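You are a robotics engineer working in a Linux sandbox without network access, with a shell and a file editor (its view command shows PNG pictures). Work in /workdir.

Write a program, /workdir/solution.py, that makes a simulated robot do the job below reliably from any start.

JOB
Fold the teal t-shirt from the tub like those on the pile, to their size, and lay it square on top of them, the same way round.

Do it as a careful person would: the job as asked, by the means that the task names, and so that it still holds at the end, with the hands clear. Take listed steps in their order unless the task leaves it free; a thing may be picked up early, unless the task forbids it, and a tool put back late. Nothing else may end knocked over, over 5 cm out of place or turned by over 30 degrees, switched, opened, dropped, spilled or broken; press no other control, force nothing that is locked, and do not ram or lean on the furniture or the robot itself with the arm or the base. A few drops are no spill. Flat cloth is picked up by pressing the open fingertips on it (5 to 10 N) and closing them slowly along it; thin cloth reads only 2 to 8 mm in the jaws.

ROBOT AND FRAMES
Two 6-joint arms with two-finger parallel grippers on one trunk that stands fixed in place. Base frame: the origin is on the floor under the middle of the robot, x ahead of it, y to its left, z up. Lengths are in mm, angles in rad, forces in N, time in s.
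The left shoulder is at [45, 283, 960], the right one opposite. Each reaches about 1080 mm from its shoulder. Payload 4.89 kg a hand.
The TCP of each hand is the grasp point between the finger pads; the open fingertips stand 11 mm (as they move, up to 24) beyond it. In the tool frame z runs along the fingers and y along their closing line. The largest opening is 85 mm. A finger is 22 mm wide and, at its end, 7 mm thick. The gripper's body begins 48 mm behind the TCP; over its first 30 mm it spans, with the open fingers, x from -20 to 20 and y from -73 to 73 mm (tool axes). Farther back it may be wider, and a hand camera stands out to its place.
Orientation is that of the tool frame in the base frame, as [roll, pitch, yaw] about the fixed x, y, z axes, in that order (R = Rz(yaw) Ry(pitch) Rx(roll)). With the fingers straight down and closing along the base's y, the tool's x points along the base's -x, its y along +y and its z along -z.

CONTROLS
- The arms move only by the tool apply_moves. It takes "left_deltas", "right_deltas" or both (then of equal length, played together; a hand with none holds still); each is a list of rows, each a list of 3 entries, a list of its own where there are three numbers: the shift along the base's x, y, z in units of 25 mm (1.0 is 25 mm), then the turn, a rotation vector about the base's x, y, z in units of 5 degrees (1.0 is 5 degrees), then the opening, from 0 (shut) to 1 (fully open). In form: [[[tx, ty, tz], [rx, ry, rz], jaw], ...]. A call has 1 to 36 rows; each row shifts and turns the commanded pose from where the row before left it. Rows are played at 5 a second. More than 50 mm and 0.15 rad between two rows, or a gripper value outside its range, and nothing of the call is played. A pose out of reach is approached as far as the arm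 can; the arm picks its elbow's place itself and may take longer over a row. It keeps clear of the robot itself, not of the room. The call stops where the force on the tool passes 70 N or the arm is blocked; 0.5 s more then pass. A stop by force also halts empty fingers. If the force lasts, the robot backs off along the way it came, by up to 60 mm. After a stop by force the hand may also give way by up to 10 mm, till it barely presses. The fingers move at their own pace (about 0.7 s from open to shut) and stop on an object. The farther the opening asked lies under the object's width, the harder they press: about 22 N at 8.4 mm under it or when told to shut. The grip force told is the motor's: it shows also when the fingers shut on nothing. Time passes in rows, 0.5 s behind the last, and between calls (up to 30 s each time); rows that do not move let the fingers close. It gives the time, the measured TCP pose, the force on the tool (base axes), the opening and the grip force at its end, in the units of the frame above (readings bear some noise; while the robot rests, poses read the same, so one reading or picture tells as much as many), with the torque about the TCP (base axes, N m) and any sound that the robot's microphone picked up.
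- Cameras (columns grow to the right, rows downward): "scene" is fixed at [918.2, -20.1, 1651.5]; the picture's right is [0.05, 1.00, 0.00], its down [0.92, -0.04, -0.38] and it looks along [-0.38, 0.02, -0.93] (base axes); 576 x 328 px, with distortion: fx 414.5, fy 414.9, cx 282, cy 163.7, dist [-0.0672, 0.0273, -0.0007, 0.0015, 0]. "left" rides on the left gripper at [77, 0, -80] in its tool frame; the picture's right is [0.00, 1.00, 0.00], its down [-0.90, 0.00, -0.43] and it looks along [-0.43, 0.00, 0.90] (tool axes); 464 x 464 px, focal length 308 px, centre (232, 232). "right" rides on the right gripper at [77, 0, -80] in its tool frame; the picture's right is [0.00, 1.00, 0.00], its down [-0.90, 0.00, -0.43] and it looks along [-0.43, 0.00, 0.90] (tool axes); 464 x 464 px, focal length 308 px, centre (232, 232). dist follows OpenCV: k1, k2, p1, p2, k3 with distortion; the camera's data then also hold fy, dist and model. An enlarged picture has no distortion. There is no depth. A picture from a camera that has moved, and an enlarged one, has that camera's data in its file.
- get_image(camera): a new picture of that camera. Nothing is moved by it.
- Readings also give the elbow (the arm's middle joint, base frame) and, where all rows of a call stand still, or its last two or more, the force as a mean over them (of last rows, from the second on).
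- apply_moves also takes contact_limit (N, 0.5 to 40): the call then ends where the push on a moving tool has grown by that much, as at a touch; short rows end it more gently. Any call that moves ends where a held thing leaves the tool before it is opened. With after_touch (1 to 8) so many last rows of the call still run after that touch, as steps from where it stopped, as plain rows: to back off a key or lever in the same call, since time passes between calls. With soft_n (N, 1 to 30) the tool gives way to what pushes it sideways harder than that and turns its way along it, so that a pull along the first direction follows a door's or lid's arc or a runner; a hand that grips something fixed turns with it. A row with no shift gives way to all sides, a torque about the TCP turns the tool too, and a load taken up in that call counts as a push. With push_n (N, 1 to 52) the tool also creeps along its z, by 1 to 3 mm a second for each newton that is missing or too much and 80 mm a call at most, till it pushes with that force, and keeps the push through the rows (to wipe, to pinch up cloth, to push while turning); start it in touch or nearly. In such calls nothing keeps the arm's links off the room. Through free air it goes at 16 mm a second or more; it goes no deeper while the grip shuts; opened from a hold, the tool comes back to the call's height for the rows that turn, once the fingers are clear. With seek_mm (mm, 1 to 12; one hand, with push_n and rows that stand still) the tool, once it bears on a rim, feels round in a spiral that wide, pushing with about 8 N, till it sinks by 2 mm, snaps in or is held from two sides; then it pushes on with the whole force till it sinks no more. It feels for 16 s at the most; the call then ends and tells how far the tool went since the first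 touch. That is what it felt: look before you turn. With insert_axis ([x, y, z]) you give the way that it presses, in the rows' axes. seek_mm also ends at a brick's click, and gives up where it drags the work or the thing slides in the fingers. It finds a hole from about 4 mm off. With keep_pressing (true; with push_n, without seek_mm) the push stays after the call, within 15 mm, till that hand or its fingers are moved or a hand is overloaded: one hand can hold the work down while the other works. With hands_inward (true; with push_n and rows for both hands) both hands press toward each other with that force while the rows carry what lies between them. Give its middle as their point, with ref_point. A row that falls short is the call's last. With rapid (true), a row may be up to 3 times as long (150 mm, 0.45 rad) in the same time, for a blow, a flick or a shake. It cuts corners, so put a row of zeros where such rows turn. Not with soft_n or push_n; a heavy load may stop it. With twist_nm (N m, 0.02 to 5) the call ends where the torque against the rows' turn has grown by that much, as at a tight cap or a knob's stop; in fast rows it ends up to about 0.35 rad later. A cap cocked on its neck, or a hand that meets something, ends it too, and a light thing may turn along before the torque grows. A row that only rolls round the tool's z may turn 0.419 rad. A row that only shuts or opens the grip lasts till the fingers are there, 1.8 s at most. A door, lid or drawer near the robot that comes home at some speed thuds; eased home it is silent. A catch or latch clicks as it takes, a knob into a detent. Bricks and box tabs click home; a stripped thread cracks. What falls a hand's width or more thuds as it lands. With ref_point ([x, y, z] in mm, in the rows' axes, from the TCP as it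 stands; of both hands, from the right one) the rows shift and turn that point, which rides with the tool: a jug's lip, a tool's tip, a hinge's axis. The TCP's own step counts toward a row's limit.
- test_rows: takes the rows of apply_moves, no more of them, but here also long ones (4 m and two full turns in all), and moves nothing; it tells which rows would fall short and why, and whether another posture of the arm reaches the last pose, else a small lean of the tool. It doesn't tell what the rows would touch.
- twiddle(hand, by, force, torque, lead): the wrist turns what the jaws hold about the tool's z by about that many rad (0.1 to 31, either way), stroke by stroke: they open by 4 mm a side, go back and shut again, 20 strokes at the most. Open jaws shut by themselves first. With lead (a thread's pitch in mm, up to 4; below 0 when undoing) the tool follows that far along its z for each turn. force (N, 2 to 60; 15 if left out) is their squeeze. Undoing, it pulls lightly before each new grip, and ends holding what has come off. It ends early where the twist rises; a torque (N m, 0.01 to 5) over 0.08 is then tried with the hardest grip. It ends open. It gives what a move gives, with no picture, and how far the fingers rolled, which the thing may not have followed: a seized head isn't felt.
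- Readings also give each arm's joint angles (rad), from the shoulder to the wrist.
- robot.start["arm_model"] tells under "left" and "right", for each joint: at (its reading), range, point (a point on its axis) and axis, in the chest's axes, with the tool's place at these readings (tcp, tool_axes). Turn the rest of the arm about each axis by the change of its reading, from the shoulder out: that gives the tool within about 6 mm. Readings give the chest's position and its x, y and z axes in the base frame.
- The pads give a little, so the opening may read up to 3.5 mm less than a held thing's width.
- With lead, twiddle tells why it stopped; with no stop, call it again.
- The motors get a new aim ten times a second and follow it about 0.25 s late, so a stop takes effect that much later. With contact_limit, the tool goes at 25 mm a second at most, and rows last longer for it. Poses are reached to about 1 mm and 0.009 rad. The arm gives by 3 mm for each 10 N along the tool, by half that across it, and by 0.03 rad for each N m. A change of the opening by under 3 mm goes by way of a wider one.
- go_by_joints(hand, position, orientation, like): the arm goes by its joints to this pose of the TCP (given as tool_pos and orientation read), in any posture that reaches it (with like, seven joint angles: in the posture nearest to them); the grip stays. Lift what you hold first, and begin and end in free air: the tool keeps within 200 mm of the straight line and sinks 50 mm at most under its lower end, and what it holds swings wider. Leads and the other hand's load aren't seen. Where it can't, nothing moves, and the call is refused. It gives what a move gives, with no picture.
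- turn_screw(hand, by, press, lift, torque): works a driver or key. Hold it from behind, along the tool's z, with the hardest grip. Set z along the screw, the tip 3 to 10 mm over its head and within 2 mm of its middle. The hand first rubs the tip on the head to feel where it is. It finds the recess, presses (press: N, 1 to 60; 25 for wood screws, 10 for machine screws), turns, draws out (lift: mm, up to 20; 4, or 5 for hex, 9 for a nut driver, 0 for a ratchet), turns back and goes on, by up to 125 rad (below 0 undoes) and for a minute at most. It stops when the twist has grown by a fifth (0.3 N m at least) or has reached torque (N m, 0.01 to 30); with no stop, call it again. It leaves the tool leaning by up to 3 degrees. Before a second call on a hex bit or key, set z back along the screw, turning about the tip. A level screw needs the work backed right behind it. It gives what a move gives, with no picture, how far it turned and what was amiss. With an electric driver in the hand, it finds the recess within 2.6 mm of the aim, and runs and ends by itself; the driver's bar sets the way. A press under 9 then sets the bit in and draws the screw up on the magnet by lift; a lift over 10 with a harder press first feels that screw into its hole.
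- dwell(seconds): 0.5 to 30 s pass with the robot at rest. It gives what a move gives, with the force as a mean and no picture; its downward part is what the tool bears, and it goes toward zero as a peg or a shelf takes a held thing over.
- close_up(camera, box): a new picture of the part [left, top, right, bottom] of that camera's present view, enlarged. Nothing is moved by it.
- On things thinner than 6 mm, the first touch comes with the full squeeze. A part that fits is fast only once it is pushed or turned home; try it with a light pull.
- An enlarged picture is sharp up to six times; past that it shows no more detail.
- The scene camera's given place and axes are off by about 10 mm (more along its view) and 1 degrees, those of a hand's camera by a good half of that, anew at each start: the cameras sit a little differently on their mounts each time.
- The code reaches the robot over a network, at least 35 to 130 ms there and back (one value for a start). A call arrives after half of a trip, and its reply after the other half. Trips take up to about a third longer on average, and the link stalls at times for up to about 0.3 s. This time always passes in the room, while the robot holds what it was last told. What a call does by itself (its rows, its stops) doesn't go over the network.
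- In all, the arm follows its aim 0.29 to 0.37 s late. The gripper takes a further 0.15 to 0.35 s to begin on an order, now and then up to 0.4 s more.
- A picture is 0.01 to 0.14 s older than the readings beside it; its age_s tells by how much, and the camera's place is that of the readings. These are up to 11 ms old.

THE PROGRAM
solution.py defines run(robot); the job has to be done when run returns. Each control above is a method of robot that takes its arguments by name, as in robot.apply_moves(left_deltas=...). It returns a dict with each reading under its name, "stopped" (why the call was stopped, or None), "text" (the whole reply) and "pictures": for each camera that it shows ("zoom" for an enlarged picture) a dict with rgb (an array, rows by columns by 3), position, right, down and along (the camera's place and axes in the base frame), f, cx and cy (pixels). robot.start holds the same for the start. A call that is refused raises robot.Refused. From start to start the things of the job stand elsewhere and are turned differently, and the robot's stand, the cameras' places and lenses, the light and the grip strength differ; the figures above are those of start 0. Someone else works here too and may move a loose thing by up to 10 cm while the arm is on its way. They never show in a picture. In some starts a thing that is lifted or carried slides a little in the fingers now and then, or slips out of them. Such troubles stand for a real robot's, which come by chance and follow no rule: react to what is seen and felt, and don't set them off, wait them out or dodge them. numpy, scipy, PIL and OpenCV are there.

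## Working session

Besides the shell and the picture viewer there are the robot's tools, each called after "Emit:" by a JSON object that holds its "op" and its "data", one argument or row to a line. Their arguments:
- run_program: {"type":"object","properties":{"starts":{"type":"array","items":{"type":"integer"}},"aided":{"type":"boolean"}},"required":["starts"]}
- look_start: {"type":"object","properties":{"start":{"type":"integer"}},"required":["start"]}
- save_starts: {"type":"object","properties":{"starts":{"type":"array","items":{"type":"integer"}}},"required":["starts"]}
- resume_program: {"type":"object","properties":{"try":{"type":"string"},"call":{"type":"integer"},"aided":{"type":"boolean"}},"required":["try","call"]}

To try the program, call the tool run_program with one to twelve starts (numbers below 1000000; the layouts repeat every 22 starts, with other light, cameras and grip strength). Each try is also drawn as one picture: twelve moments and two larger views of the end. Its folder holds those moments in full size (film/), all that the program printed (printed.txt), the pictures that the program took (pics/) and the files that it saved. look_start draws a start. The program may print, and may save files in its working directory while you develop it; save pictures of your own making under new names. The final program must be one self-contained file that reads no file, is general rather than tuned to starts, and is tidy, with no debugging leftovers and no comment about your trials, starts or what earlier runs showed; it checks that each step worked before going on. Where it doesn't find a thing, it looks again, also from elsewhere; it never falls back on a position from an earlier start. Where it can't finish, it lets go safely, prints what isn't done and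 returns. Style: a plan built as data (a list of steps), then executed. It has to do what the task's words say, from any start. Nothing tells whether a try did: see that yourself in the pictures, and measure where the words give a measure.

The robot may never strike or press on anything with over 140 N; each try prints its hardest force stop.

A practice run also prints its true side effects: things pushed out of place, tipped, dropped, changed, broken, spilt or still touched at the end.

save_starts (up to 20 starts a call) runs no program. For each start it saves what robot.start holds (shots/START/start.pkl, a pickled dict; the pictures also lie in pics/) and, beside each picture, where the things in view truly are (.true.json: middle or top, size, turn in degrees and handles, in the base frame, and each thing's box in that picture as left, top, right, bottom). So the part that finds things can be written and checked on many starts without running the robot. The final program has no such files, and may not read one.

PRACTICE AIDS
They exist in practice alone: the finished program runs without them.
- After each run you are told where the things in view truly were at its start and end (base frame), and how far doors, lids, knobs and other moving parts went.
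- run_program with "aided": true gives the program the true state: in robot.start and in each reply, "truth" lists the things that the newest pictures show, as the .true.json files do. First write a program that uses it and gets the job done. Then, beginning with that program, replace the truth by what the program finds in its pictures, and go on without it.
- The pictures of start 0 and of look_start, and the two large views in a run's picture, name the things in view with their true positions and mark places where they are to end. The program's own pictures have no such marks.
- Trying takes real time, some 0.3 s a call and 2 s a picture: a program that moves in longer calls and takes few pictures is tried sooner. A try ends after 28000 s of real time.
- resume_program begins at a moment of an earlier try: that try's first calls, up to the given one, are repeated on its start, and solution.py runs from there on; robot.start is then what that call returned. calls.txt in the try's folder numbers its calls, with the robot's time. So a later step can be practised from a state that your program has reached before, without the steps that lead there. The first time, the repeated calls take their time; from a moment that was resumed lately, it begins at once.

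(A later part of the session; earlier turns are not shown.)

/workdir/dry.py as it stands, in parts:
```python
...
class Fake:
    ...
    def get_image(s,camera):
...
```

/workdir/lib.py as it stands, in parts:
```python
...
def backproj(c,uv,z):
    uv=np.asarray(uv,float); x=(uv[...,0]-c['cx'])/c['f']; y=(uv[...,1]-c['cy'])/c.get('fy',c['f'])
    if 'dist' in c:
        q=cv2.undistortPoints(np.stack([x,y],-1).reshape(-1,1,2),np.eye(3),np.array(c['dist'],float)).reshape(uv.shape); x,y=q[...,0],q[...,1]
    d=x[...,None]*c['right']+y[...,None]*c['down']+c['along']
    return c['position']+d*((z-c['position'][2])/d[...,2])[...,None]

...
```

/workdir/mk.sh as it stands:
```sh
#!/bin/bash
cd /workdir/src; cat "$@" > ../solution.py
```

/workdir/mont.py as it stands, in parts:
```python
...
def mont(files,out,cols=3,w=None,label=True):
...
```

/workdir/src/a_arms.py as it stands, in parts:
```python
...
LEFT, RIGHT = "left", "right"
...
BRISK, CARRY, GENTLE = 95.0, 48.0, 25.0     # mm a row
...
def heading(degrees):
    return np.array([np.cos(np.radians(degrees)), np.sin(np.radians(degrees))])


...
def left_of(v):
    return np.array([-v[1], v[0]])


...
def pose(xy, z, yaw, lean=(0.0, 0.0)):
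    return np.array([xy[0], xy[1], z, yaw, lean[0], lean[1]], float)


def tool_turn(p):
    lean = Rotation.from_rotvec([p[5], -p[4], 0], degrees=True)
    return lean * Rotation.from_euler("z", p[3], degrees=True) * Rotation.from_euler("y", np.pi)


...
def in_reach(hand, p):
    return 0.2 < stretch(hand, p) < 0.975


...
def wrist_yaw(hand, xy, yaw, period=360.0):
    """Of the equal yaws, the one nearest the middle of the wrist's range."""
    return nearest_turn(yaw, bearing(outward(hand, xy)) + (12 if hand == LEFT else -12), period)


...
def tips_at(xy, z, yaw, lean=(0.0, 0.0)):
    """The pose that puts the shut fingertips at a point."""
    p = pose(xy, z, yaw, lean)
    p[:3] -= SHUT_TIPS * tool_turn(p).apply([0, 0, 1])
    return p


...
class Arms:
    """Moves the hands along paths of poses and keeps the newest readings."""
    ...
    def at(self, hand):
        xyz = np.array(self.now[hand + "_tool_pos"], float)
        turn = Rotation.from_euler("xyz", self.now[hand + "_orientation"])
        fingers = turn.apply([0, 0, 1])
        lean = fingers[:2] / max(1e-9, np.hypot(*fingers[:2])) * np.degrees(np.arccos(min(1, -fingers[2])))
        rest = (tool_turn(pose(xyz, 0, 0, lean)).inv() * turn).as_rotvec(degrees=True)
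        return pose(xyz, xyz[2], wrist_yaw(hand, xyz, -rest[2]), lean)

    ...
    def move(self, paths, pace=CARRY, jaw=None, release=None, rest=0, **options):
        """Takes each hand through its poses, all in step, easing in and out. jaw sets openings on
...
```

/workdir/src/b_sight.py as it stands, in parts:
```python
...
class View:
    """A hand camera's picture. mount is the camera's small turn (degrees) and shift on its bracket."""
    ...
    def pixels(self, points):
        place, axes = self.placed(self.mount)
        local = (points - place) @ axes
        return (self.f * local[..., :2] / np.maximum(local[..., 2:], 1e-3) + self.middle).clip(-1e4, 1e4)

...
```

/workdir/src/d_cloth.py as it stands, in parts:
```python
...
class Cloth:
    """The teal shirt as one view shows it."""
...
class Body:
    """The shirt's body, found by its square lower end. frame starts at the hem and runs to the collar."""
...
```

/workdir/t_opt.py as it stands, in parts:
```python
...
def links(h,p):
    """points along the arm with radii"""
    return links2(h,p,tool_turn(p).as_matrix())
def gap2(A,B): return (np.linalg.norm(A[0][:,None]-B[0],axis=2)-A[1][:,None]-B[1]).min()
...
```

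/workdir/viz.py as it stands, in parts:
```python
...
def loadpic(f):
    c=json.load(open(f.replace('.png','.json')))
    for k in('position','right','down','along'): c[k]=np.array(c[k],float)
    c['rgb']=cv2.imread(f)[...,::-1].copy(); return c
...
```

View /workdir/pics/m.png

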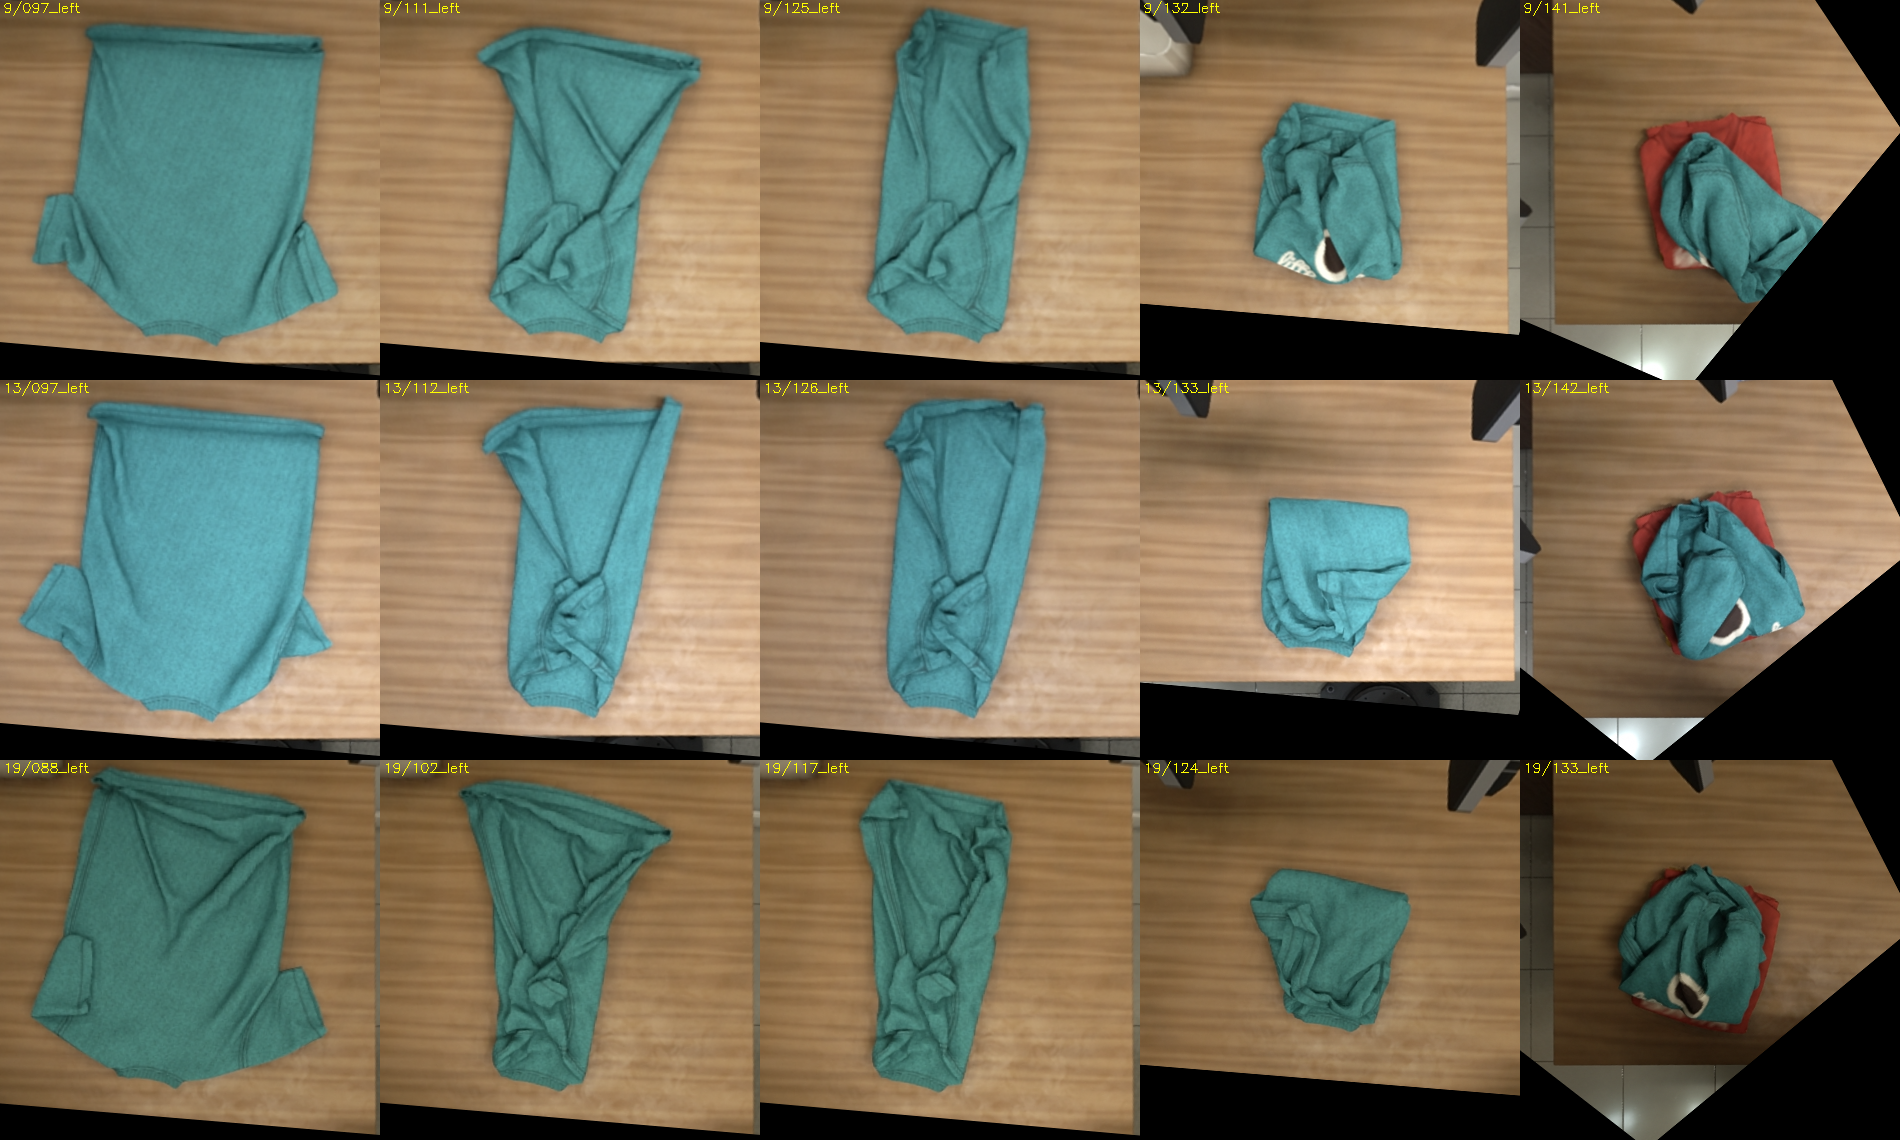

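```bash
cd /workdir; for k in 7 8 21; do echo == $k; grep '^#' runs/011_start$k/log.txt | tail -4 | cut -c1-260; done; grep -h push_n runs/011_start*/log.txt | grep -o 'w=[0-9.]*' | sort -t= -k2 -n | tr '\n' ' '; head -12 runs/011_start3/calls.txt | cut -c1-150
cp solution.py sol_011.py; cat > solution.py <<'E'
import time
def run(robot):
    t=time.ctime()
    for i in range(3): robot.get_image(camera='left')
    open('log.txt','w').write(t+' '+time.ctime()+' '+str(list(robot.start.keys())))
E
```

```text
== 7
#57 pic left
#58 t=131.6 real=1533 n=9 l=[602,248,949] F=[1,0,-1] w=43.2 r=[740,178,924] F=[1,0,-1] w=42.9 stopped in row 8 (left hand): the arm was blocked (arm near  left hand out of reach, approached as far as the arm can: row 7 (row 7: the arm would meet the other arm;
#59 t=133.1 real=1534 n=6 l=[601,224,830] F=[0,1,-1] w=43.2 r=[782,212,815] F=[-1,0,-1] w=42.9  left hand out of reach, approached as far as the arm can: row 4 (row 4: the arm would meet the other arm; short by 25.0 mm and 0.0 rad) right hand out of reach, app
#60 t=136.2 real=1540 n=7 push_n l=[600,224,815] F=[0,0,0] w=0.0 r=[788,214,800] F=[0,0,0] w=0.0  stops so far: 1 ([[798,220,750],[596,194,742],[414,481,741],[853,526,746],[578,607,742]],777,0.75)
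== 8
#42 t=99.2 real=1138 n=6 r=[391,450,896] F=[0,0,1] w=43.3  right hand out of reach, approached as far as the arm can: row 4 (row 4: the arm would meet the other arm; short by 21.0 mm and 0.017 rad) ([[467,566,754],[549,382,742],[383,460,741],[647,840,763],[520
#43 t=100.1 real=1156 n=5 r=[391,450,889] F=[0,1,0] w=43.3  right hand out of reach, approached as far as the arm can: row 1 (row 1: the arm would meet the other arm; short by 12.0 mm and 0.0 rad) ([[467,566,754],[549,382,742],[383,460,741],[647,840,763],[520,
#44 t=101.0 real=1173 n=7 push_n r=[391,451,887] F=[0,-1,-1] w=43.3  right hand out of reach, approached as far as the arm can: row 1 (row 1: the arm would meet the robot's body; short by 0.0 mm and 0.0 rad) ([[467,566,754],[549,382,742],[383,460,741],[647,840
#45 t=102.8 real=1204 n=14 l=[644,834,816] F=[0,0,0] w=3.7 r=[391,450,912] F=[-1,0,0] w=0.1  left hand out of reach, approached as far as the arm can: row 2 (row 2: the arm would meet the other arm; short by 33.0 mm and 0.0 rad) right hand out of reach, approa
== 21
#51 t=110.8 real=1379 n=3 l=[472,195,781] F=[0,0,0] w=43.0  ([[743,-4,755],[619,247,742],[800,512,767],[456,185,741],[558,449,742]],781,0.66)
#52 t=123.0 real=1485 n=7 push_n l=[472,194,766] F=[1,0,7] w=1.2  ([[743,-4,755],[619,247,742],[800,512,767],[459,188,740],[558,447,742]],781,0.66)
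#53 t=126.8 real=1517 n=16 l=[372,445,1210] F=[0,-1,0] w=1.0 r=[341,76,1214] F=[1,-1,0] w=3.4  ([[341,78,1183],[373,74,914],[406,257,757],[369,412,1202],[355,439,913]],1215,0.14)
#54 t=128.7 real=1533 n=10 contact_limit l=[373,470,1211] F=[0,0,0] w=0.0 r=[339,52,1214] F=[-1,1,0] w=3.4 stopped in row 4 (left hand): the held thing left the tool;  stopped in row 4 (left hand): the held thing left the tool; the commanded pose is now the me
w=0.0 w=0.0 w=1.2 w=1.4 w=2.1 w=2.1 w=2.1 w=2.3 w=2.5 w=2.5 w=2.5 w=2.5 w=2.6 w=2.7 w=2.8 w=2.9 w=2.9 w=2.9 w=3.0 w=3.1 w=3.1 w=3.1 w=3.1 w=3.2 w=3.2 w=3.2 w=3.3 w=3.3 w=3.3 w=3.3 w=3.3 w=3.3 w=3.4 w=3.4 w=3.4 w=3.4 w=3.4 w=3.5 w=3.5 w=3.5 w=3.5 w=3.5 w=3.5 w=3.6 w=3.6 w=3.6 w=3.6 w=3.7 w=3.7 w=3.7 w=3.7 w=3.7 w=3.7 w=3.7 w=3.8 w=3.8 w=3.8 w=3.8 w=3.8 w=3.8 w=3.9 w=3.9 w=3.9 w=3.9 w=3.9 w=3.9 w=3.9 w=3.9 w=3.9 w=3.9 w=3.9 w=4.0 w=4.0 w=4.0 w=4.0 w=4.0 w=4.0 w=4.0 w=4.0 w=4.1 w=4.1 w=4.1 w=4.1 w=4.2 w=4.3 w=4.3 w=4.3 w=4.4 w=4.4 w=4.4 w=4.5 w=4.5 w=4.5 w=4.7 w=4.8 w=5.3 w=5.3 w=5.6 w=5.9 w=6.1 w=6.1 w=6.3 w=6.4 w=6.4 w=6.4 w=6.5 w=6.8 w=7.0 w=7.2 w=7.7 w=7.9 w=8.7 w=43.3 1 1.5 s apply_moves
2 3.8 s apply_moves
3 3.8 s get_image
4 6.1 s apply_moves
5 6.2 s get_image
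6 8.4 s apply_moves
7 8.5 s get_image
8 10.8 s apply_moves
9 10.8 s get_image
10 14.0 s apply_moves
11 14.0 s get_image
12 17.1 s apply_moves
```

Emit:
{"op": "resume_program", "data": {
  "try": "011_start3",
  "call": 3
}}

```text
start 3: the program ran to its end; ended at 4 s after 3 calls; force stops 0; side effects: none; picture: runs/012_start3/film.png
truly, at the start (base frame, mm): teal t-shirt middle [660.0, -15.0, 777.0], its own corners (two of the hem, then the upper outer ends) [[635.0, -94.0, 741.0], [635.0, -6.0, 741.0], [763.0, -12.0, 741.0], [575.0, -56.0, 742.0]], the middle of its top edge [741.0, 54.0, 742.0], 16% lying open; washing tub middle [415.0, 16.0, 775.0], turned 7.0 degrees
truly, at the end (base frame, mm): teal t-shirt middle [660.0, -15.0, 777.0], its own corners (two of the hem, then the upper outer ends) [[635.0, -94.0, 741.0], [635.0, -6.0, 741.0], [763.0, -12.0, 741.0], [575.0, -56.0, 742.0]], the middle of its top edge [741.0, 54.0, 742.0], 16% lying open
```

Emit:
{"op": "resume_program", "data": {
  "try": "011_start1",
  "call": 3
}}

```text
start 1: the program ran to its end; ended at 4 s after 3 calls; force stops 0; side effects: none; picture: runs/013_start1/film.png
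truly, at the start (base frame, mm): teal t-shirt middle [772.0, 19.0, 777.0], its own corners (two of the hem, then the upper outer ends) [[745.0, -59.0, 742.0], [747.0, 28.0, 741.0], [875.0, 20.0, 741.0], [687.0, -21.0, 742.0]], the middle of its top edge [855.0, 87.0, 742.0], 16% lying open; washing tub middle [442.0, 89.0, 775.0], turned 10.0 degrees
truly, at the end (base frame, mm): teal t-shirt middle [772.0, 19.0, 777.0], its own corners (two of the hem, then the upper outer ends) [[745.0, -59.0, 742.0], [747.0, 28.0, 741.0], [875.0, 20.0, 741.0], [687.0, -21.0, 742.0]], the middle of its top edge [855.0, 87.0, 742.0], 16% lying open
```

```bash
cd /workdir; ls runs | tail -3; tail runs/01[23]*/log.txt; which gcc cc clang g++; python3 -c "import numba" 
```

```text
011_start9
012_start3
013_start1
==> runs/012_start3/log.txt <==
Tue Dec 22 06:25:30 2026 Tue Dec 22 06:25:31 2026 ['stopped', 'text', 't', 'left_tool_pos', 'left_orientation', 'left_force', 'left_torque', 'left_width', 'left_grasp_force', 'left_joint angles', 'left_elbow', 'right_tool_pos', 'right_orientation', 'right_force', 'right_torque', 'right_width', 'right_grasp_force', 'right_joint angles', 'right_elbow', 'chest position', 'chest axes', 'taken', 'pictures', 'arm_model']
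==> runs/013_start1/log.txt <==
Tue Dec 22 06:26:25 2026 Tue Dec 22 06:26:27 2026 ['stopped', 'text', 't', 'left_tool_pos', 'left_orientation', 'left_force', 'left_torque', 'left_width', 'left_grasp_force', 'left_joint angles', 'left_elbow', 'right_tool_pos', 'right_orientation', 'right_force', 'right_torque', 'right_width', 'right_grasp_force', 'right_joint angles', 'right_elbow', 'chest position', 'chest axes', 'taken', 'pictures', 'arm_model']which: no gcc in (/usr/local/sbin:/usr/local/bin:/usr/sbin:/usr/bin:/sbin:/bin)
which: no cc in (/usr/local/sbin:/usr/local/bin:/usr/sbin:/usr/bin:/sbin:/bin)
which: no clang in (/usr/local/sbin:/usr/local/bin:/usr/sbin:/usr/bin:/sbin:/bin)
which: no g++ in (/usr/local/sbin:/usr/local/bin:/usr/sbin:/usr/bin:/sbin:/bin)
Traceback (most recent call last):
  File "<string>", line 1, in <module>
    import numba
ModuleNotFoundError: No module named 'numba'
```

```bash
cd /workdir; cat > src/x_guard.py <<'E'
def run(robot):
    import pickle,time
    a=Arms(robot); rng=np.random.default_rng(int(abs(robot.start['left_tool_pos'][0]*10+robot.start['left_tool_pos'][1]*1000)))
    a.move({LEFT:[pose((600,620),1150,10)],RIGHT:[pose((600,-250),1150,10)]},BRISK,jaw={LEFT:.5,RIGHT:.5})
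    out=[]; t0=time.time()
    def rp(h,xy,z):
        return tips_at(xy,z,wrist_yaw(h,xy,0,1e-6)+rng.uniform(-130,130),heading(rng.uniform(0,360))*rng.uniform(0,42))
    while time.time()-t0<170:
        r=np.array([rng.uniform(250,850),rng.uniform(-150,560)]); l=r+heading(rng.uniform(-10,195))*rng.uniform(130,500)
        z=745 if rng.random()<.6 else rng.uniform(745,1250)
        P={LEFT:rp(LEFT,l,z),RIGHT:rp(RIGHT,r,z)}
        if l[0]<230 or not all(in_reach(h,P[h]) for h in P): continue
        rows={}
        for h,p in P.items():
            q=a.at(h); W=[q+(p-q)*s for s in np.linspace(0,1,5)]
            rows[h+'_deltas']=[[((v[:3]-u[:3])/25).tolist(),((tool_turn(v)*tool_turn(u).inv()).as_rotvec(degrees=True)/5).tolist(),.5] for u,v in zip(W,W[1:])]
        try: t=robot.test_rows(**rows)['text']
        except robot.Refused as e: t='REF '+str(e)
        out.append((P[LEFT],P[RIGHT],t))
    pickle.dump(out,open('guard.pkl','wb'))
E
./mk.sh a_arms.py x_guard.py
```

```text
(no output)
```

Emit:
{"op": "run_program", "data": {
  "starts": [0,1,3,5,7,8,9,12,13,19,20,21],
  "aided": true
}}

```text
start 0: the program ran to its end; ended at 38 s after 548 calls; force stops 0; side effects: none; picture: runs/014_start0/film.png
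truly, at the start (base frame, mm): teal t-shirt middle [806.0, 35.0, 777.0], its own corners (two of the hem, then the upper outer ends) [[820.0, -47.0, 742.0], [780.0, 31.0, 741.0], [896.0, 85.0, 741.0], [750.0, -40.0, 742.0]], the middle of its top edge [847.0, 134.0, 742.0], 16% lying open; washing tub middle [479.0, 142.0, 775.0], turned 24.0 degrees
truly, at the end (base frame, mm): teal t-shirt middle [806.0, 35.0, 777.0], its own corners (two of the hem, then the upper outer ends) [[820.0, -47.0, 742.0], [780.0, 31.0, 741.0], [896.0, 85.0, 741.0], [750.0, -40.0, 742.0]], the middle of its top edge [847.0, 134.0, 742.0], 16% lying open; folded red t-shirt middle [474.0, 824.0, 771.0], turned -86.0 degrees

start 1: the program ran to its end; ended at 38 s after 537 calls; force stops 0; side effects: none; picture: runs/014_start1/film.png
truly, at the start (base frame, mm): teal t-shirt middle [772.0, 19.0, 777.0], its own corners (two of the hem, then the upper outer ends) [[745.0, -59.0, 742.0], [747.0, 28.0, 741.0], [875.0, 20.0, 741.0], [687.0, -21.0, 742.0]], the middle of its top edge [855.0, 87.0, 742.0], 16% lying open; washing tub middle [442.0, 89.0, 775.0], turned 10.0 degrees
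truly, at the end (base frame, mm): teal t-shirt middle [772.0, 19.0, 777.0], its own corners (two of the hem, then the upper outer ends) [[745.0, -59.0, 742.0], [747.0, 28.0, 741.0], [875.0, 20.0, 741.0], [687.0, -21.0, 742.0]], the middle of its top edge [855.0, 87.0, 742.0], 16% lying open

start 3: the program ran to its end; ended at 29 s after 571 calls; force stops 0; side effects: none; picture: runs/014_start3/film.png
truly, at the start (base frame, mm): teal t-shirt middle [660.0, -15.0, 777.0], its own corners (two of the hem, then the upper outer ends) [[635.0, -94.0, 741.0], [635.0, -6.0, 741.0], [763.0, -12.0, 741.0], [575.0, -56.0, 742.0]], the middle of its top edge [741.0, 54.0, 742.0], 16% lying open; washing tub middle [415.0, 16.0, 775.0], turned 7.0 degrees
truly, at the end (base frame, mm): teal t-shirt middle [660.0, -15.0, 777.0], its own corners (two of the hem, then the upper outer ends) [[635.0, -94.0, 741.0], [635.0, -6.0, 741.0], [763.0, -12.0, 741.0], [575.0, -56.0, 742.0]], the middle of its top edge [741.0, 54.0, 742.0], 16% lying open; folded red t-shirt middle [463.0, 771.0, 771.0], turned -69.0 degrees

start 5: the program ran to its end; ended at 63 s after 486 calls; force stops 0; side effects: none; picture: runs/014_start5/film.png
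truly, at the start (base frame, mm): teal t-shirt middle [775.0, 190.0, 777.0], its own corners (two of the hem, then the upper outer ends) [[735.0, 118.0, 742.0], [753.0, 204.0, 741.0], [877.0, 173.0, 741.0], [684.0, 167.0, 742.0]], the middle of its top edge [869.0, 242.0, 742.0], 16% lying open; washing tub middle [487.0, 320.0, 775.0], turned 17.0 degrees
truly, at the end (base frame, mm): teal t-shirt middle [775.0, 190.0, 777.0], its own corners (two of the hem, then the upper outer ends) [[735.0, 118.0, 742.0], [753.0, 204.0, 741.0], [877.0, 173.0, 741.0], [684.0, 167.0, 742.0]], the middle of its top edge [869.0, 242.0, 742.0], 16% lying open

start 7: the program ran to its end; ended at 29 s after 582 calls; force stops 0; side effects: none; picture: runs/014_start7/film.png
truly, at the start (base frame, mm): teal t-shirt middle [866.0, 281.0, 777.0], its own corners (two of the hem, then the upper outer ends) [[836.0, 204.0, 742.0], [842.0, 291.0, 741.0], [969.0, 276.0, 741.0], [779.0, 246.0, 742.0]], the middle of its top edge [952.0, 344.0, 742.0], 16% lying open; washing tub middle [527.0, 326.0, 775.0], turned -27.0 degrees
truly, at the end (base frame, mm): teal t-shirt middle [866.0, 281.0, 777.0], its own corners (two of the hem, then the upper outer ends) [[836.0, 204.0, 742.0], [842.0, 291.0, 741.0], [969.0, 276.0, 741.0], [779.0, 246.0, 742.0]], the middle of its top edge [952.0, 344.0, 742.0], 16% lying open

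start 8: the program ran to its end; ended at 44 s after 526 calls; force stops 0; side effects: none; picture: runs/014_start8/film.png
truly, at the start (base frame, mm): teal t-shirt middle [702.0, 300.0, 777.0], its own corners (two of the hem, then the upper outer ends) [[685.0, 219.0, 742.0], [677.0, 307.0, 741.0], [805.0, 313.0, 741.0], [622.0, 252.0, 742.0]], the middle of its top edge [777.0, 376.0, 743.0], 16% lying open; washing tub middle [412.0, 339.0, 775.0], turned -22.0 degrees
truly, at the end (base frame, mm): teal t-shirt middle [702.0, 300.0, 777.0], its own corners (two of the hem, then the upper outer ends) [[685.0, 219.0, 742.0], [677.0, 307.0, 741.0], [805.0, 313.0, 741.0], [622.0, 252.0, 742.0]], the middle of its top edge [777.0, 376.0, 743.0], 16% lying open

start 9: the program ran to its end; ended at 38 s after 526 calls; force stops 0; side effects: none; picture: runs/014_start9/film.png
truly, at the start (base frame, mm): teal t-shirt middle [869.0, 190.0, 777.0], its own corners (two of the hem, then the upper outer ends) [[890.0, 110.0, 741.0], [843.0, 184.0, 741.0], [954.0, 248.0, 741.0], [819.0, 110.0, 742.0]], the middle of its top edge [901.0, 292.0, 742.0], 16% lying open; washing tub middle [590.0, 314.0, 775.0], turned 17.0 degrees
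truly, at the end (base frame, mm): teal t-shirt middle [869.0, 190.0, 777.0], its own corners (two of the hem, then the upper outer ends) [[890.0, 110.0, 741.0], [843.0, 184.0, 741.0], [954.0, 248.0, 741.0], [819.0, 110.0, 742.0]], the middle of its top edge [901.0, 292.0, 742.0], 16% lying open

start 12: the program ran to its end; ended at 68 s after 477 calls; force stops 0; side effects: none; picture: runs/014_start12/film.png
truly, at the start (base frame, mm): teal t-shirt middle [703.0, 311.0, 777.0], its own corners (two of the hem, then the upper outer ends) [[693.0, 228.0, 741.0], [677.0, 314.0, 741.0], [803.0, 333.0, 741.0], [628.0, 254.0, 742.0]], the middle of its top edge [770.0, 394.0, 742.0], 16% lying open; washing tub middle [486.0, 401.0, 775.0], turned 0.0 degrees
truly, at the end (base frame, mm): teal t-shirt middle [703.0, 311.0, 777.0], its own corners (two of the hem, then the upper outer ends) [[693.0, 228.0, 741.0], [677.0, 314.0, 741.0], [803.0, 333.0, 741.0], [628.0, 254.0, 742.0]], the middle of its top edge [770.0, 394.0, 742.0], 16% lying open

start 13: the program ran to its end; ended at 30 s after 566 calls; force stops 0; side effects: none; picture: runs/014_start13/film.png
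truly, at the start (base frame, mm): teal t-shirt middle [796.0, 66.0, 777.0], its own corners (two of the hem, then the upper outer ends) [[783.0, -16.0, 741.0], [770.0, 71.0, 741.0], [897.0, 84.0, 741.0], [719.0, 13.0, 742.0]], the middle of its top edge [866.0, 146.0, 742.0], 16% lying open; washing tub middle [574.0, 138.0, 775.0], turned 30.0 degrees
truly, at the end (base frame, mm): teal t-shirt middle [796.0, 66.0, 777.0], its own corners (two of the hem, then the upper outer ends) [[783.0, -16.0, 741.0], [770.0, 71.0, 741.0], [897.0, 84.0, 741.0], [719.0, 13.0, 742.0]], the middle of its top edge [866.0, 146.0, 742.0], 16% lying open; folded red t-shirt middle [583.0, 839.0, 771.0], turned -73.0 degrees

start 19: the program ran to its end; ended at 37 s after 567 calls; force stops 0; side effects: none; picture: runs/014_start19/film.png
truly, at the start (base frame, mm): teal t-shirt middle [737.0, -187.0, 777.0], its own corners (two of the hem, then the upper outer ends) [[734.0, -270.0, 741.0], [711.0, -185.0, 741.0], [835.0, -156.0, 741.0], [667.0, -250.0, 742.0]], the middle of its top edge [796.0, -98.0, 742.0], 16% lying open; washing tub middle [375.0, -73.0, 775.0], turned -36.0 degrees
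truly, at the end (base frame, mm): teal t-shirt middle [737.0, -187.0, 777.0], its own corners (two of the hem, then the upper outer ends) [[734.0, -270.0, 741.0], [711.0, -185.0, 741.0], [835.0, -156.0, 741.0], [667.0, -250.0, 742.0]], the middle of its top edge [796.0, -98.0, 742.0], 16% lying open

start 20: the program ran to its end; ended at 37 s after 537 calls; force stops 0; side effects: none; picture: runs/014_start20/film.png
truly, at the start (base frame, mm): teal t-shirt middle [784.0, -93.0, 777.0], its own corners (two of the hem, then the upper outer ends) [[779.0, -176.0, 741.0], [757.0, -90.0, 741.0], [882.0, -64.0, 741.0], [712.0, -154.0, 742.0]], the middle of its top edge [845.0, -5.0, 742.0], 16% lying open; washing tub middle [423.0, 6.0, 775.0], turned -19.0 degrees
truly, at the end (base frame, mm): teal t-shirt middle [784.0, -93.0, 777.0], its own corners (two of the hem, then the upper outer ends) [[779.0, -176.0, 741.0], [757.0, -90.0, 741.0], [882.0, -64.0, 741.0], [712.0, -154.0, 742.0]], the middle of its top edge [845.0, -5.0, 742.0], 16% lying open; folded red t-shirt middle [454.0, 739.0, 771.0], turned -78.0 degrees; folded yellow t-shirt middle [464.0, 751.0, 750.0], turned -80.0 degrees

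start 21: the program ran to its end; ended at 26 s after 554 calls; force stops 0; side effects: none; picture: runs/014_start21/film.png
truly, at the start (base frame, mm): teal t-shirt middle [832.0, 106.0, 777.0], its own corners (two of the hem, then the upper outer ends) [[850.0, 25.0, 742.0], [806.0, 100.0, 741.0], [919.0, 160.0, 741.0], [780.0, 27.0, 742.0]], the middle of its top edge [867.0, 206.0, 742.0], 16% lying open; washing tub middle [575.0, 216.0, 775.0], turned -10.0 degrees
truly, at the end (base frame, mm): teal t-shirt middle [832.0, 106.0, 777.0], its own corners (two of the hem, then the upper outer ends) [[850.0, 25.0, 742.0], [806.0, 100.0, 741.0], [919.0, 160.0, 741.0], [780.0, 27.0, 742.0]], the middle of its top edge [867.0, 206.0, 742.0], 16% lying open
```

```bash
cd /workdir; python3 - <<'E'
import pickle,glob,re,collections
D=[d for f in glob.glob('runs/014_*/guard.pkl') for d in pickle.load(open(f,'rb'))]
print(len(D)); C=collections.Counter(re.sub(r'[-\d.]+','#',d[2])[:330] for d in D)
for t,n in C.most_common(7): print(n,repr(t))
E
```

```text
6465
5561 'every row is in reach'
480 'left hand would fall short: row # (row #: the arm would meet the other arm; short by # mm and # rad; another posture of the arm reaches the last pose)\nright hand would fall short: row # (row #: the arm would meet the other arm; short by # mm and # rad; another posture of the arm reaches the last pose)'
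109 'left hand would fall short: row # (row #: the arm would meet the other arm; short by # mm and # rad; another posture of the arm reaches the last pose)\nright hand would fall short: row # (row #: the arm would meet the other arm; short by # mm and # rad; no clear posture reaches the last pose from here; it does with the tool turne'
100 'left hand would fall short: row # (row #: the arm would meet the other arm; short by # mm and # rad; another posture of the arm reaches the last pose)'
91 'right hand would fall short: row # (row #: the arm would meet the other arm; short by # mm and # rad; no clear posture reaches the last pose from here; it does with the tool turned by [#, #, #] rad about the base axes)'
54 'right hand would fall short: row # (row #: the arm would meet the other arm; short by # mm and # rad; another posture of the arm reaches the last pose)'
13 "left hand would fall short: row # (row #: the arm would meet the robot's body; short by # mm and # rad; no clear posture reaches the last pose from here; it does with the tool turned by [#, #, #] rad about the base axes)"
```

```bash
cd /workdir; cat > t_guard.py <<'E'
import pickle,glob,re,numpy as np
from t_opt import *
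D=[d for f in glob.glob('runs/014_*/guard.pkl') for d in pickle.load(open(f,'rb'))]
A=[links(LEFT,d[0]) for d in D]; B=[links(RIGHT,d[1]) for d in D]
bad=np.array(['other arm' in d[2] for d in D]); body=np.array(["body" in d[2] for d in D])
M=np.array([(np.linalg.norm(a[0][:,None]-b[0],axis=2)).reshape(8,7,8,7).min(axis=(1,3)) for a,b in zip(A,B)])
rad=np.array([65,65,62,60,48,45,45,48.]); G=(M-rad[:,None]-rad).reshape(len(D),-1); g=G.min(1)
for lo in range(-40,160,10):
    m=(g>=lo)&(g<lo+10); print(lo,m.sum(),round(bad[m].mean(),2) if m.any() else '',end=' | ')
print()
import collections
print(collections.Counter(divmod(int(G[i].argmin()),8) for i in np.where(bad&(g>45))[0]))
print(collections.Counter(divmod(int(G[i].argmin()),8) for i in np.where(~bad&(g<25))[0]))
for i in np.where(body)[0][:14]: print(D[i][2][:5],np.round(D[i][0]),np.round(D[i][1]))
print([ (np.round(d[0]),np.round(d[1]),d[2][:120]) for d in D if 'reach'!=d[2][-5:] and 'other arm' not in d[2] and 'body' not in d[2]][:6])
pickle.dump((M,bad,[(d[0],d[1]) for d in D]),open('guard_m.pkl','wb'))
E
python3 t_guard.py
```

```text
-40 105 0.97 | -30 111 0.91 | -20 120 0.83 | -10 139 0.62 | 0 147 0.43 | 10 159 0.21 | 20 171 0.13 | 30 188 0.03 | 40 228 0.01 | 50 224 0.0 | 60 248 0.0 | 70 274 0.0 | 80 260 0.0 | 90 282 0.0 | 100 250 0.0 | 110 279 0.0 | 120 196 0.0 | 130 220 0.0 | 140 217 0.0 | 150 176 0.0 | 
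Counter({(2, 5): 1})
Counter({(7, 7): 116, (5, 7): 74, (6, 7): 46, (2, 5): 34, (7, 5): 31, (2, 7): 28, (7, 6): 22, (2, 6): 16, (4, 7): 5, (1, 7): 4, (6, 6): 4, (5, 6): 2, (5, 5): 1, (6, 5): 1, (4, 5): 1, (1, 6): 1, (1, 5): 1})
left  [ 237. -134.  766. -124.   28.  -14.] [671. -46. 769. 103.  -2. -11.]
right [598. 357. 768.  49.  16.   2.] [258. 265. 764.   5.  21.  31.]
left  [237.  30. 765. -48.  20. -27.] [646.  95. 769. -92.  -5.  -5.]
left  [ 243.  -91.  764. -121.   38.   -7.] [ 676. -100.  767.   15.    5.  -23.]
left  [270.  88. 766. -58.  19. -20.] [502. -90. 763.  52. -29. -30.]
left  [233. 170. 764. -73.  36.  16.] [390. -81. 768. -75.   7.  11.]
left  [279.  56. 764. -35.  37.  12.] [473.  90. 769.  82.   0.  -2.]
right [631. -56. 769. -86.  -7.   5.] [239. -69. 763. -10.  41.  -8.]
right [261. 319. 767.  74.  -8.  19.] [241. 145. 765. -70.  27.  22.]
right [553. 398. 767. -12.  10.  22.] [244. 114. 763. 180.  38.  13.]
left  [238.  50. 763.  59.  36.  20.] [610. -23. 767. -85.  20.  -9.]
right [ 568.  195.  768. -133.   -7.  -18.] [276. 161. 763.  10.  38.  15.]
right [459.  25. 769.  79.  -5.  -0.] [253.  25. 766. -42.  23. -18.]
left  [241. 134. 765.  41.  28.  16.] [482. -29. 764.   4. -28.  23.]
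[(array([ 307.,  358., 1236., -124.,   11.,  -29.]), array([ 338.,   67., 1238.,   57.,   -7.,   18.]), 'left hand would fall short: row 4 (row 4: joint 6 at its end (1 is at the shoulder); short by 16.0 mm and 0.105 rad; ano')]
```

```bash
cd /workdir; cp -r src src_011; python3 - <<'E'
exec(open('src/a_arms.py').read()+open('src/b_sight.py').read()+open('src/c_table.py').read()+open('src/d_cloth.py').read())
from viz import loadpic
from mont import mont
import lib
ims=[]
for f in('3/pics/077','1/pics/076','12/pics/076','9/pics/087'):
    p=loadpic(f'runs/011_start{f}_left.png'); v=View(p,np.zeros(6)); c=Cloth(v,lib.backproj(p,np.array([232,153.]),744)[:2],744); F=Body(c).frame
    A,T=np.meshgrid(np.arange(500,-40,-1.2),np.arange(300,-300,-1.2),indexing='ij'); xy=F.middle+A[...,None]*F.way+T[...,None]*left_of(F.way)
    im=cv2.remap(p['rgb'],v.pixels(np.dstack([xy,np.full(A.shape,744)])).astype(np.float32),None,cv2.INTER_CUBIC)[...,::-1].copy()
    for a in range(0,501,100): cv2.line(im,(0,int((500-a)/1.2)),(500,int((500-a)/1.2)),(0,255,255))
    for t in range(-200,201,100): cv2.line(im,(int((300-t)/1.2),0),(int((300-t)/1.2),500),(0,255,255))
    ims.append(im)
mont(ims,'pics/m.png',4)
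E
for k in 1 7 12 21 0 9 3 13; do grep picks runs/011_start$k/log.txt; done
cat > t_guard2.py <<'E'
import pickle,numpy as np
from t_opt import *
M,bad,P=pickle.load(open('guard_m.pkl','rb'))
def sk(h,p,kn,rk,rc,rb):
    A,a=links(h,p); R=tool_turn(p).as_matrix(); A,a=A[7:49],a[7:49]
    T=np.array([(0,0,-200),(0,0,-160),(0,0,-120),(0,kn,-65),(0,-kn,-65),(0,0,-65),(77,0,-90),(0,0,0)])
    return np.r_[A,p[:3]+T@R.T],np.r_[a,rb,rb,rb,rk,rk,rk,rc,25]
near=np.where(M.reshape(len(M),-1).min(1)<200)[0]
for par in((42,25,30,42),(42,25,22,38),(35,25,30,45)):
    g=np.array([gap2(sk(LEFT,P[i][0],*par),sk(RIGHT,P[i][1],*par)) for i in near]); b=bad[near]
    print(par,[(lo,round(b[(g>=lo)&(g<lo+10)].mean(),2)) for lo in range(-20,60,10)])
E
python3 t_guard2.py
```

```text
picks [[886.0, 82.0], [662.0, -38.0], [818.0, 104.0]] 1
picks [[984.0, 338.0], [752.0, 228.0], [918.0, 364.0]] 1
picks [[796.0, 394.0], [606.0, 230.0], [726.0, 402.0]] 1
picks [[894.0, 216.0], [768.0, -2.0], [744.0, 64.0]] 2
picks [[877.0, 142.0], [735.0, -64.0], [803.0, 126.0]] 0
picks [[929.0, 301.0], [807.0, 85.0], [861.0, 281.0]] 0
picks [[768.0, 50.0], [548.0, -72.0], [698.0, 72.0]] 2
picks [[898.0, 144.0], [696.0, -10.0], [824.0, 156.0]] 2
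(42, 25, 30, 42) [(-20, np.float64(0.82)), (-10, np.float64(0.63)), (0, np.float64(0.39)), (10, np.float64(0.18)), (20, np.float64(0.1)), (30, np.float64(0.05)), (40, np.float64(0.0)), (50, np.float64(0.0))]
(42, 25, 22, 38) [(-20, np.float64(0.85)), (-10, np.float64(0.68)), (0, np.float64(0.46)), (10, np.float64(0.21)), (20, np.float64(0.09)), (30, np.float64(0.06)), (40, np.float64(0.0)), (50, np.float64(0.0))]
(35, 25, 30, 45) [(-20, np.float64(0.8)), (-10, np.float64(0.61)), (0, np.float64(0.36)), (10, np.float64(0.21)), (20, np.float64(0.08)), (30, np.float64(0.06)), (40, np.float64(0.0)), (50, np.float64(0.0))]
```

View /workdir/pics/m.png

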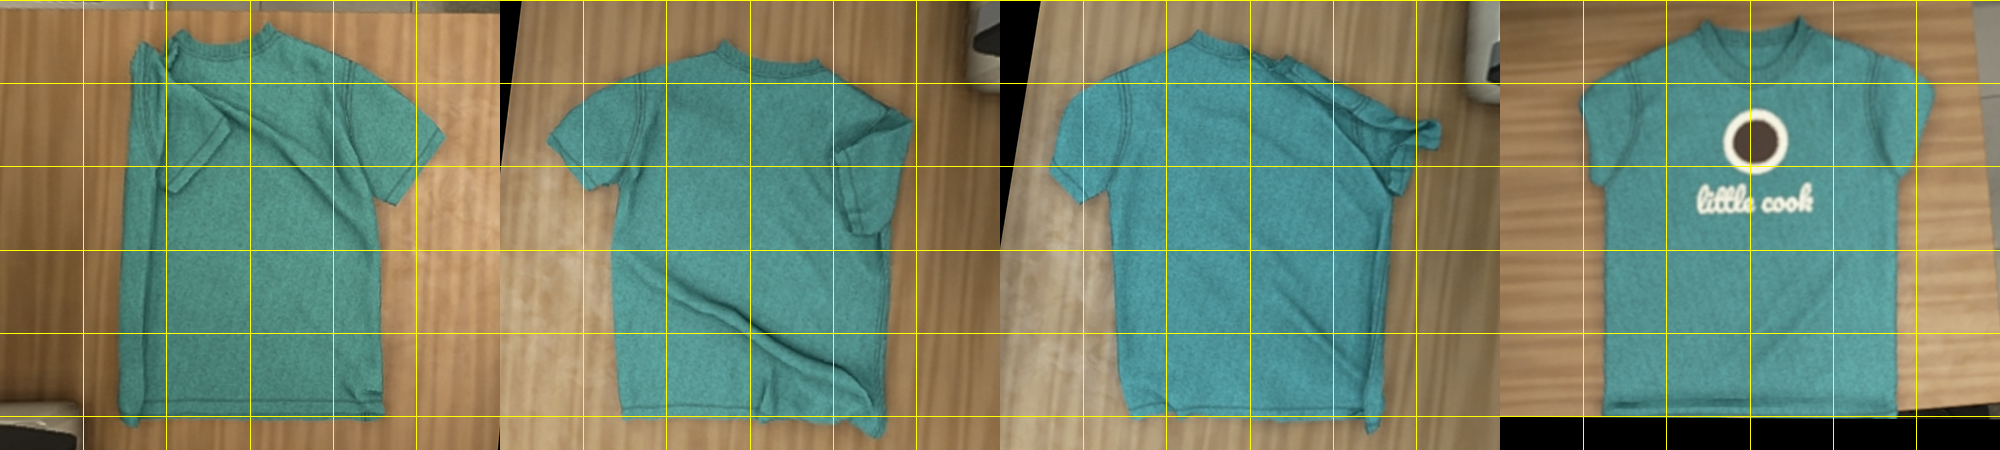

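```bash
cd /workdir; ls; ls src; wc -l src/*; cat mk.sh
```

```text
dry.py
e1.py
e2.py
fake.py
guard_m.pkl
lib.py
lib2.py
log.txt
mk.sh
mont.py
pics
runs
sheet.py
shots
sol_011.py
solution.py
src
src_011
start0
t_cal.py
t_guard.py
t_guard2.py
t_map.py
t_opt.py
tb.pkl
viz.py
a_arms.py
b_sight.py
c_table.py
d_cloth.py
dev.py
e_job.py
x_guard.py
x_survey.py
x_unfold.py
  182 src/a_arms.py
  137 src/b_sight.py
  120 src/c_table.py
   65 src/d_cloth.py
   28 src/dev.py
  170 src/e_job.py
   20 src/x_guard.py
   35 src/x_survey.py
   69 src/x_unfold.py
  826 total
#!/bin/bash
cd /workdir/src; cat "$@" > ../solution.py
```

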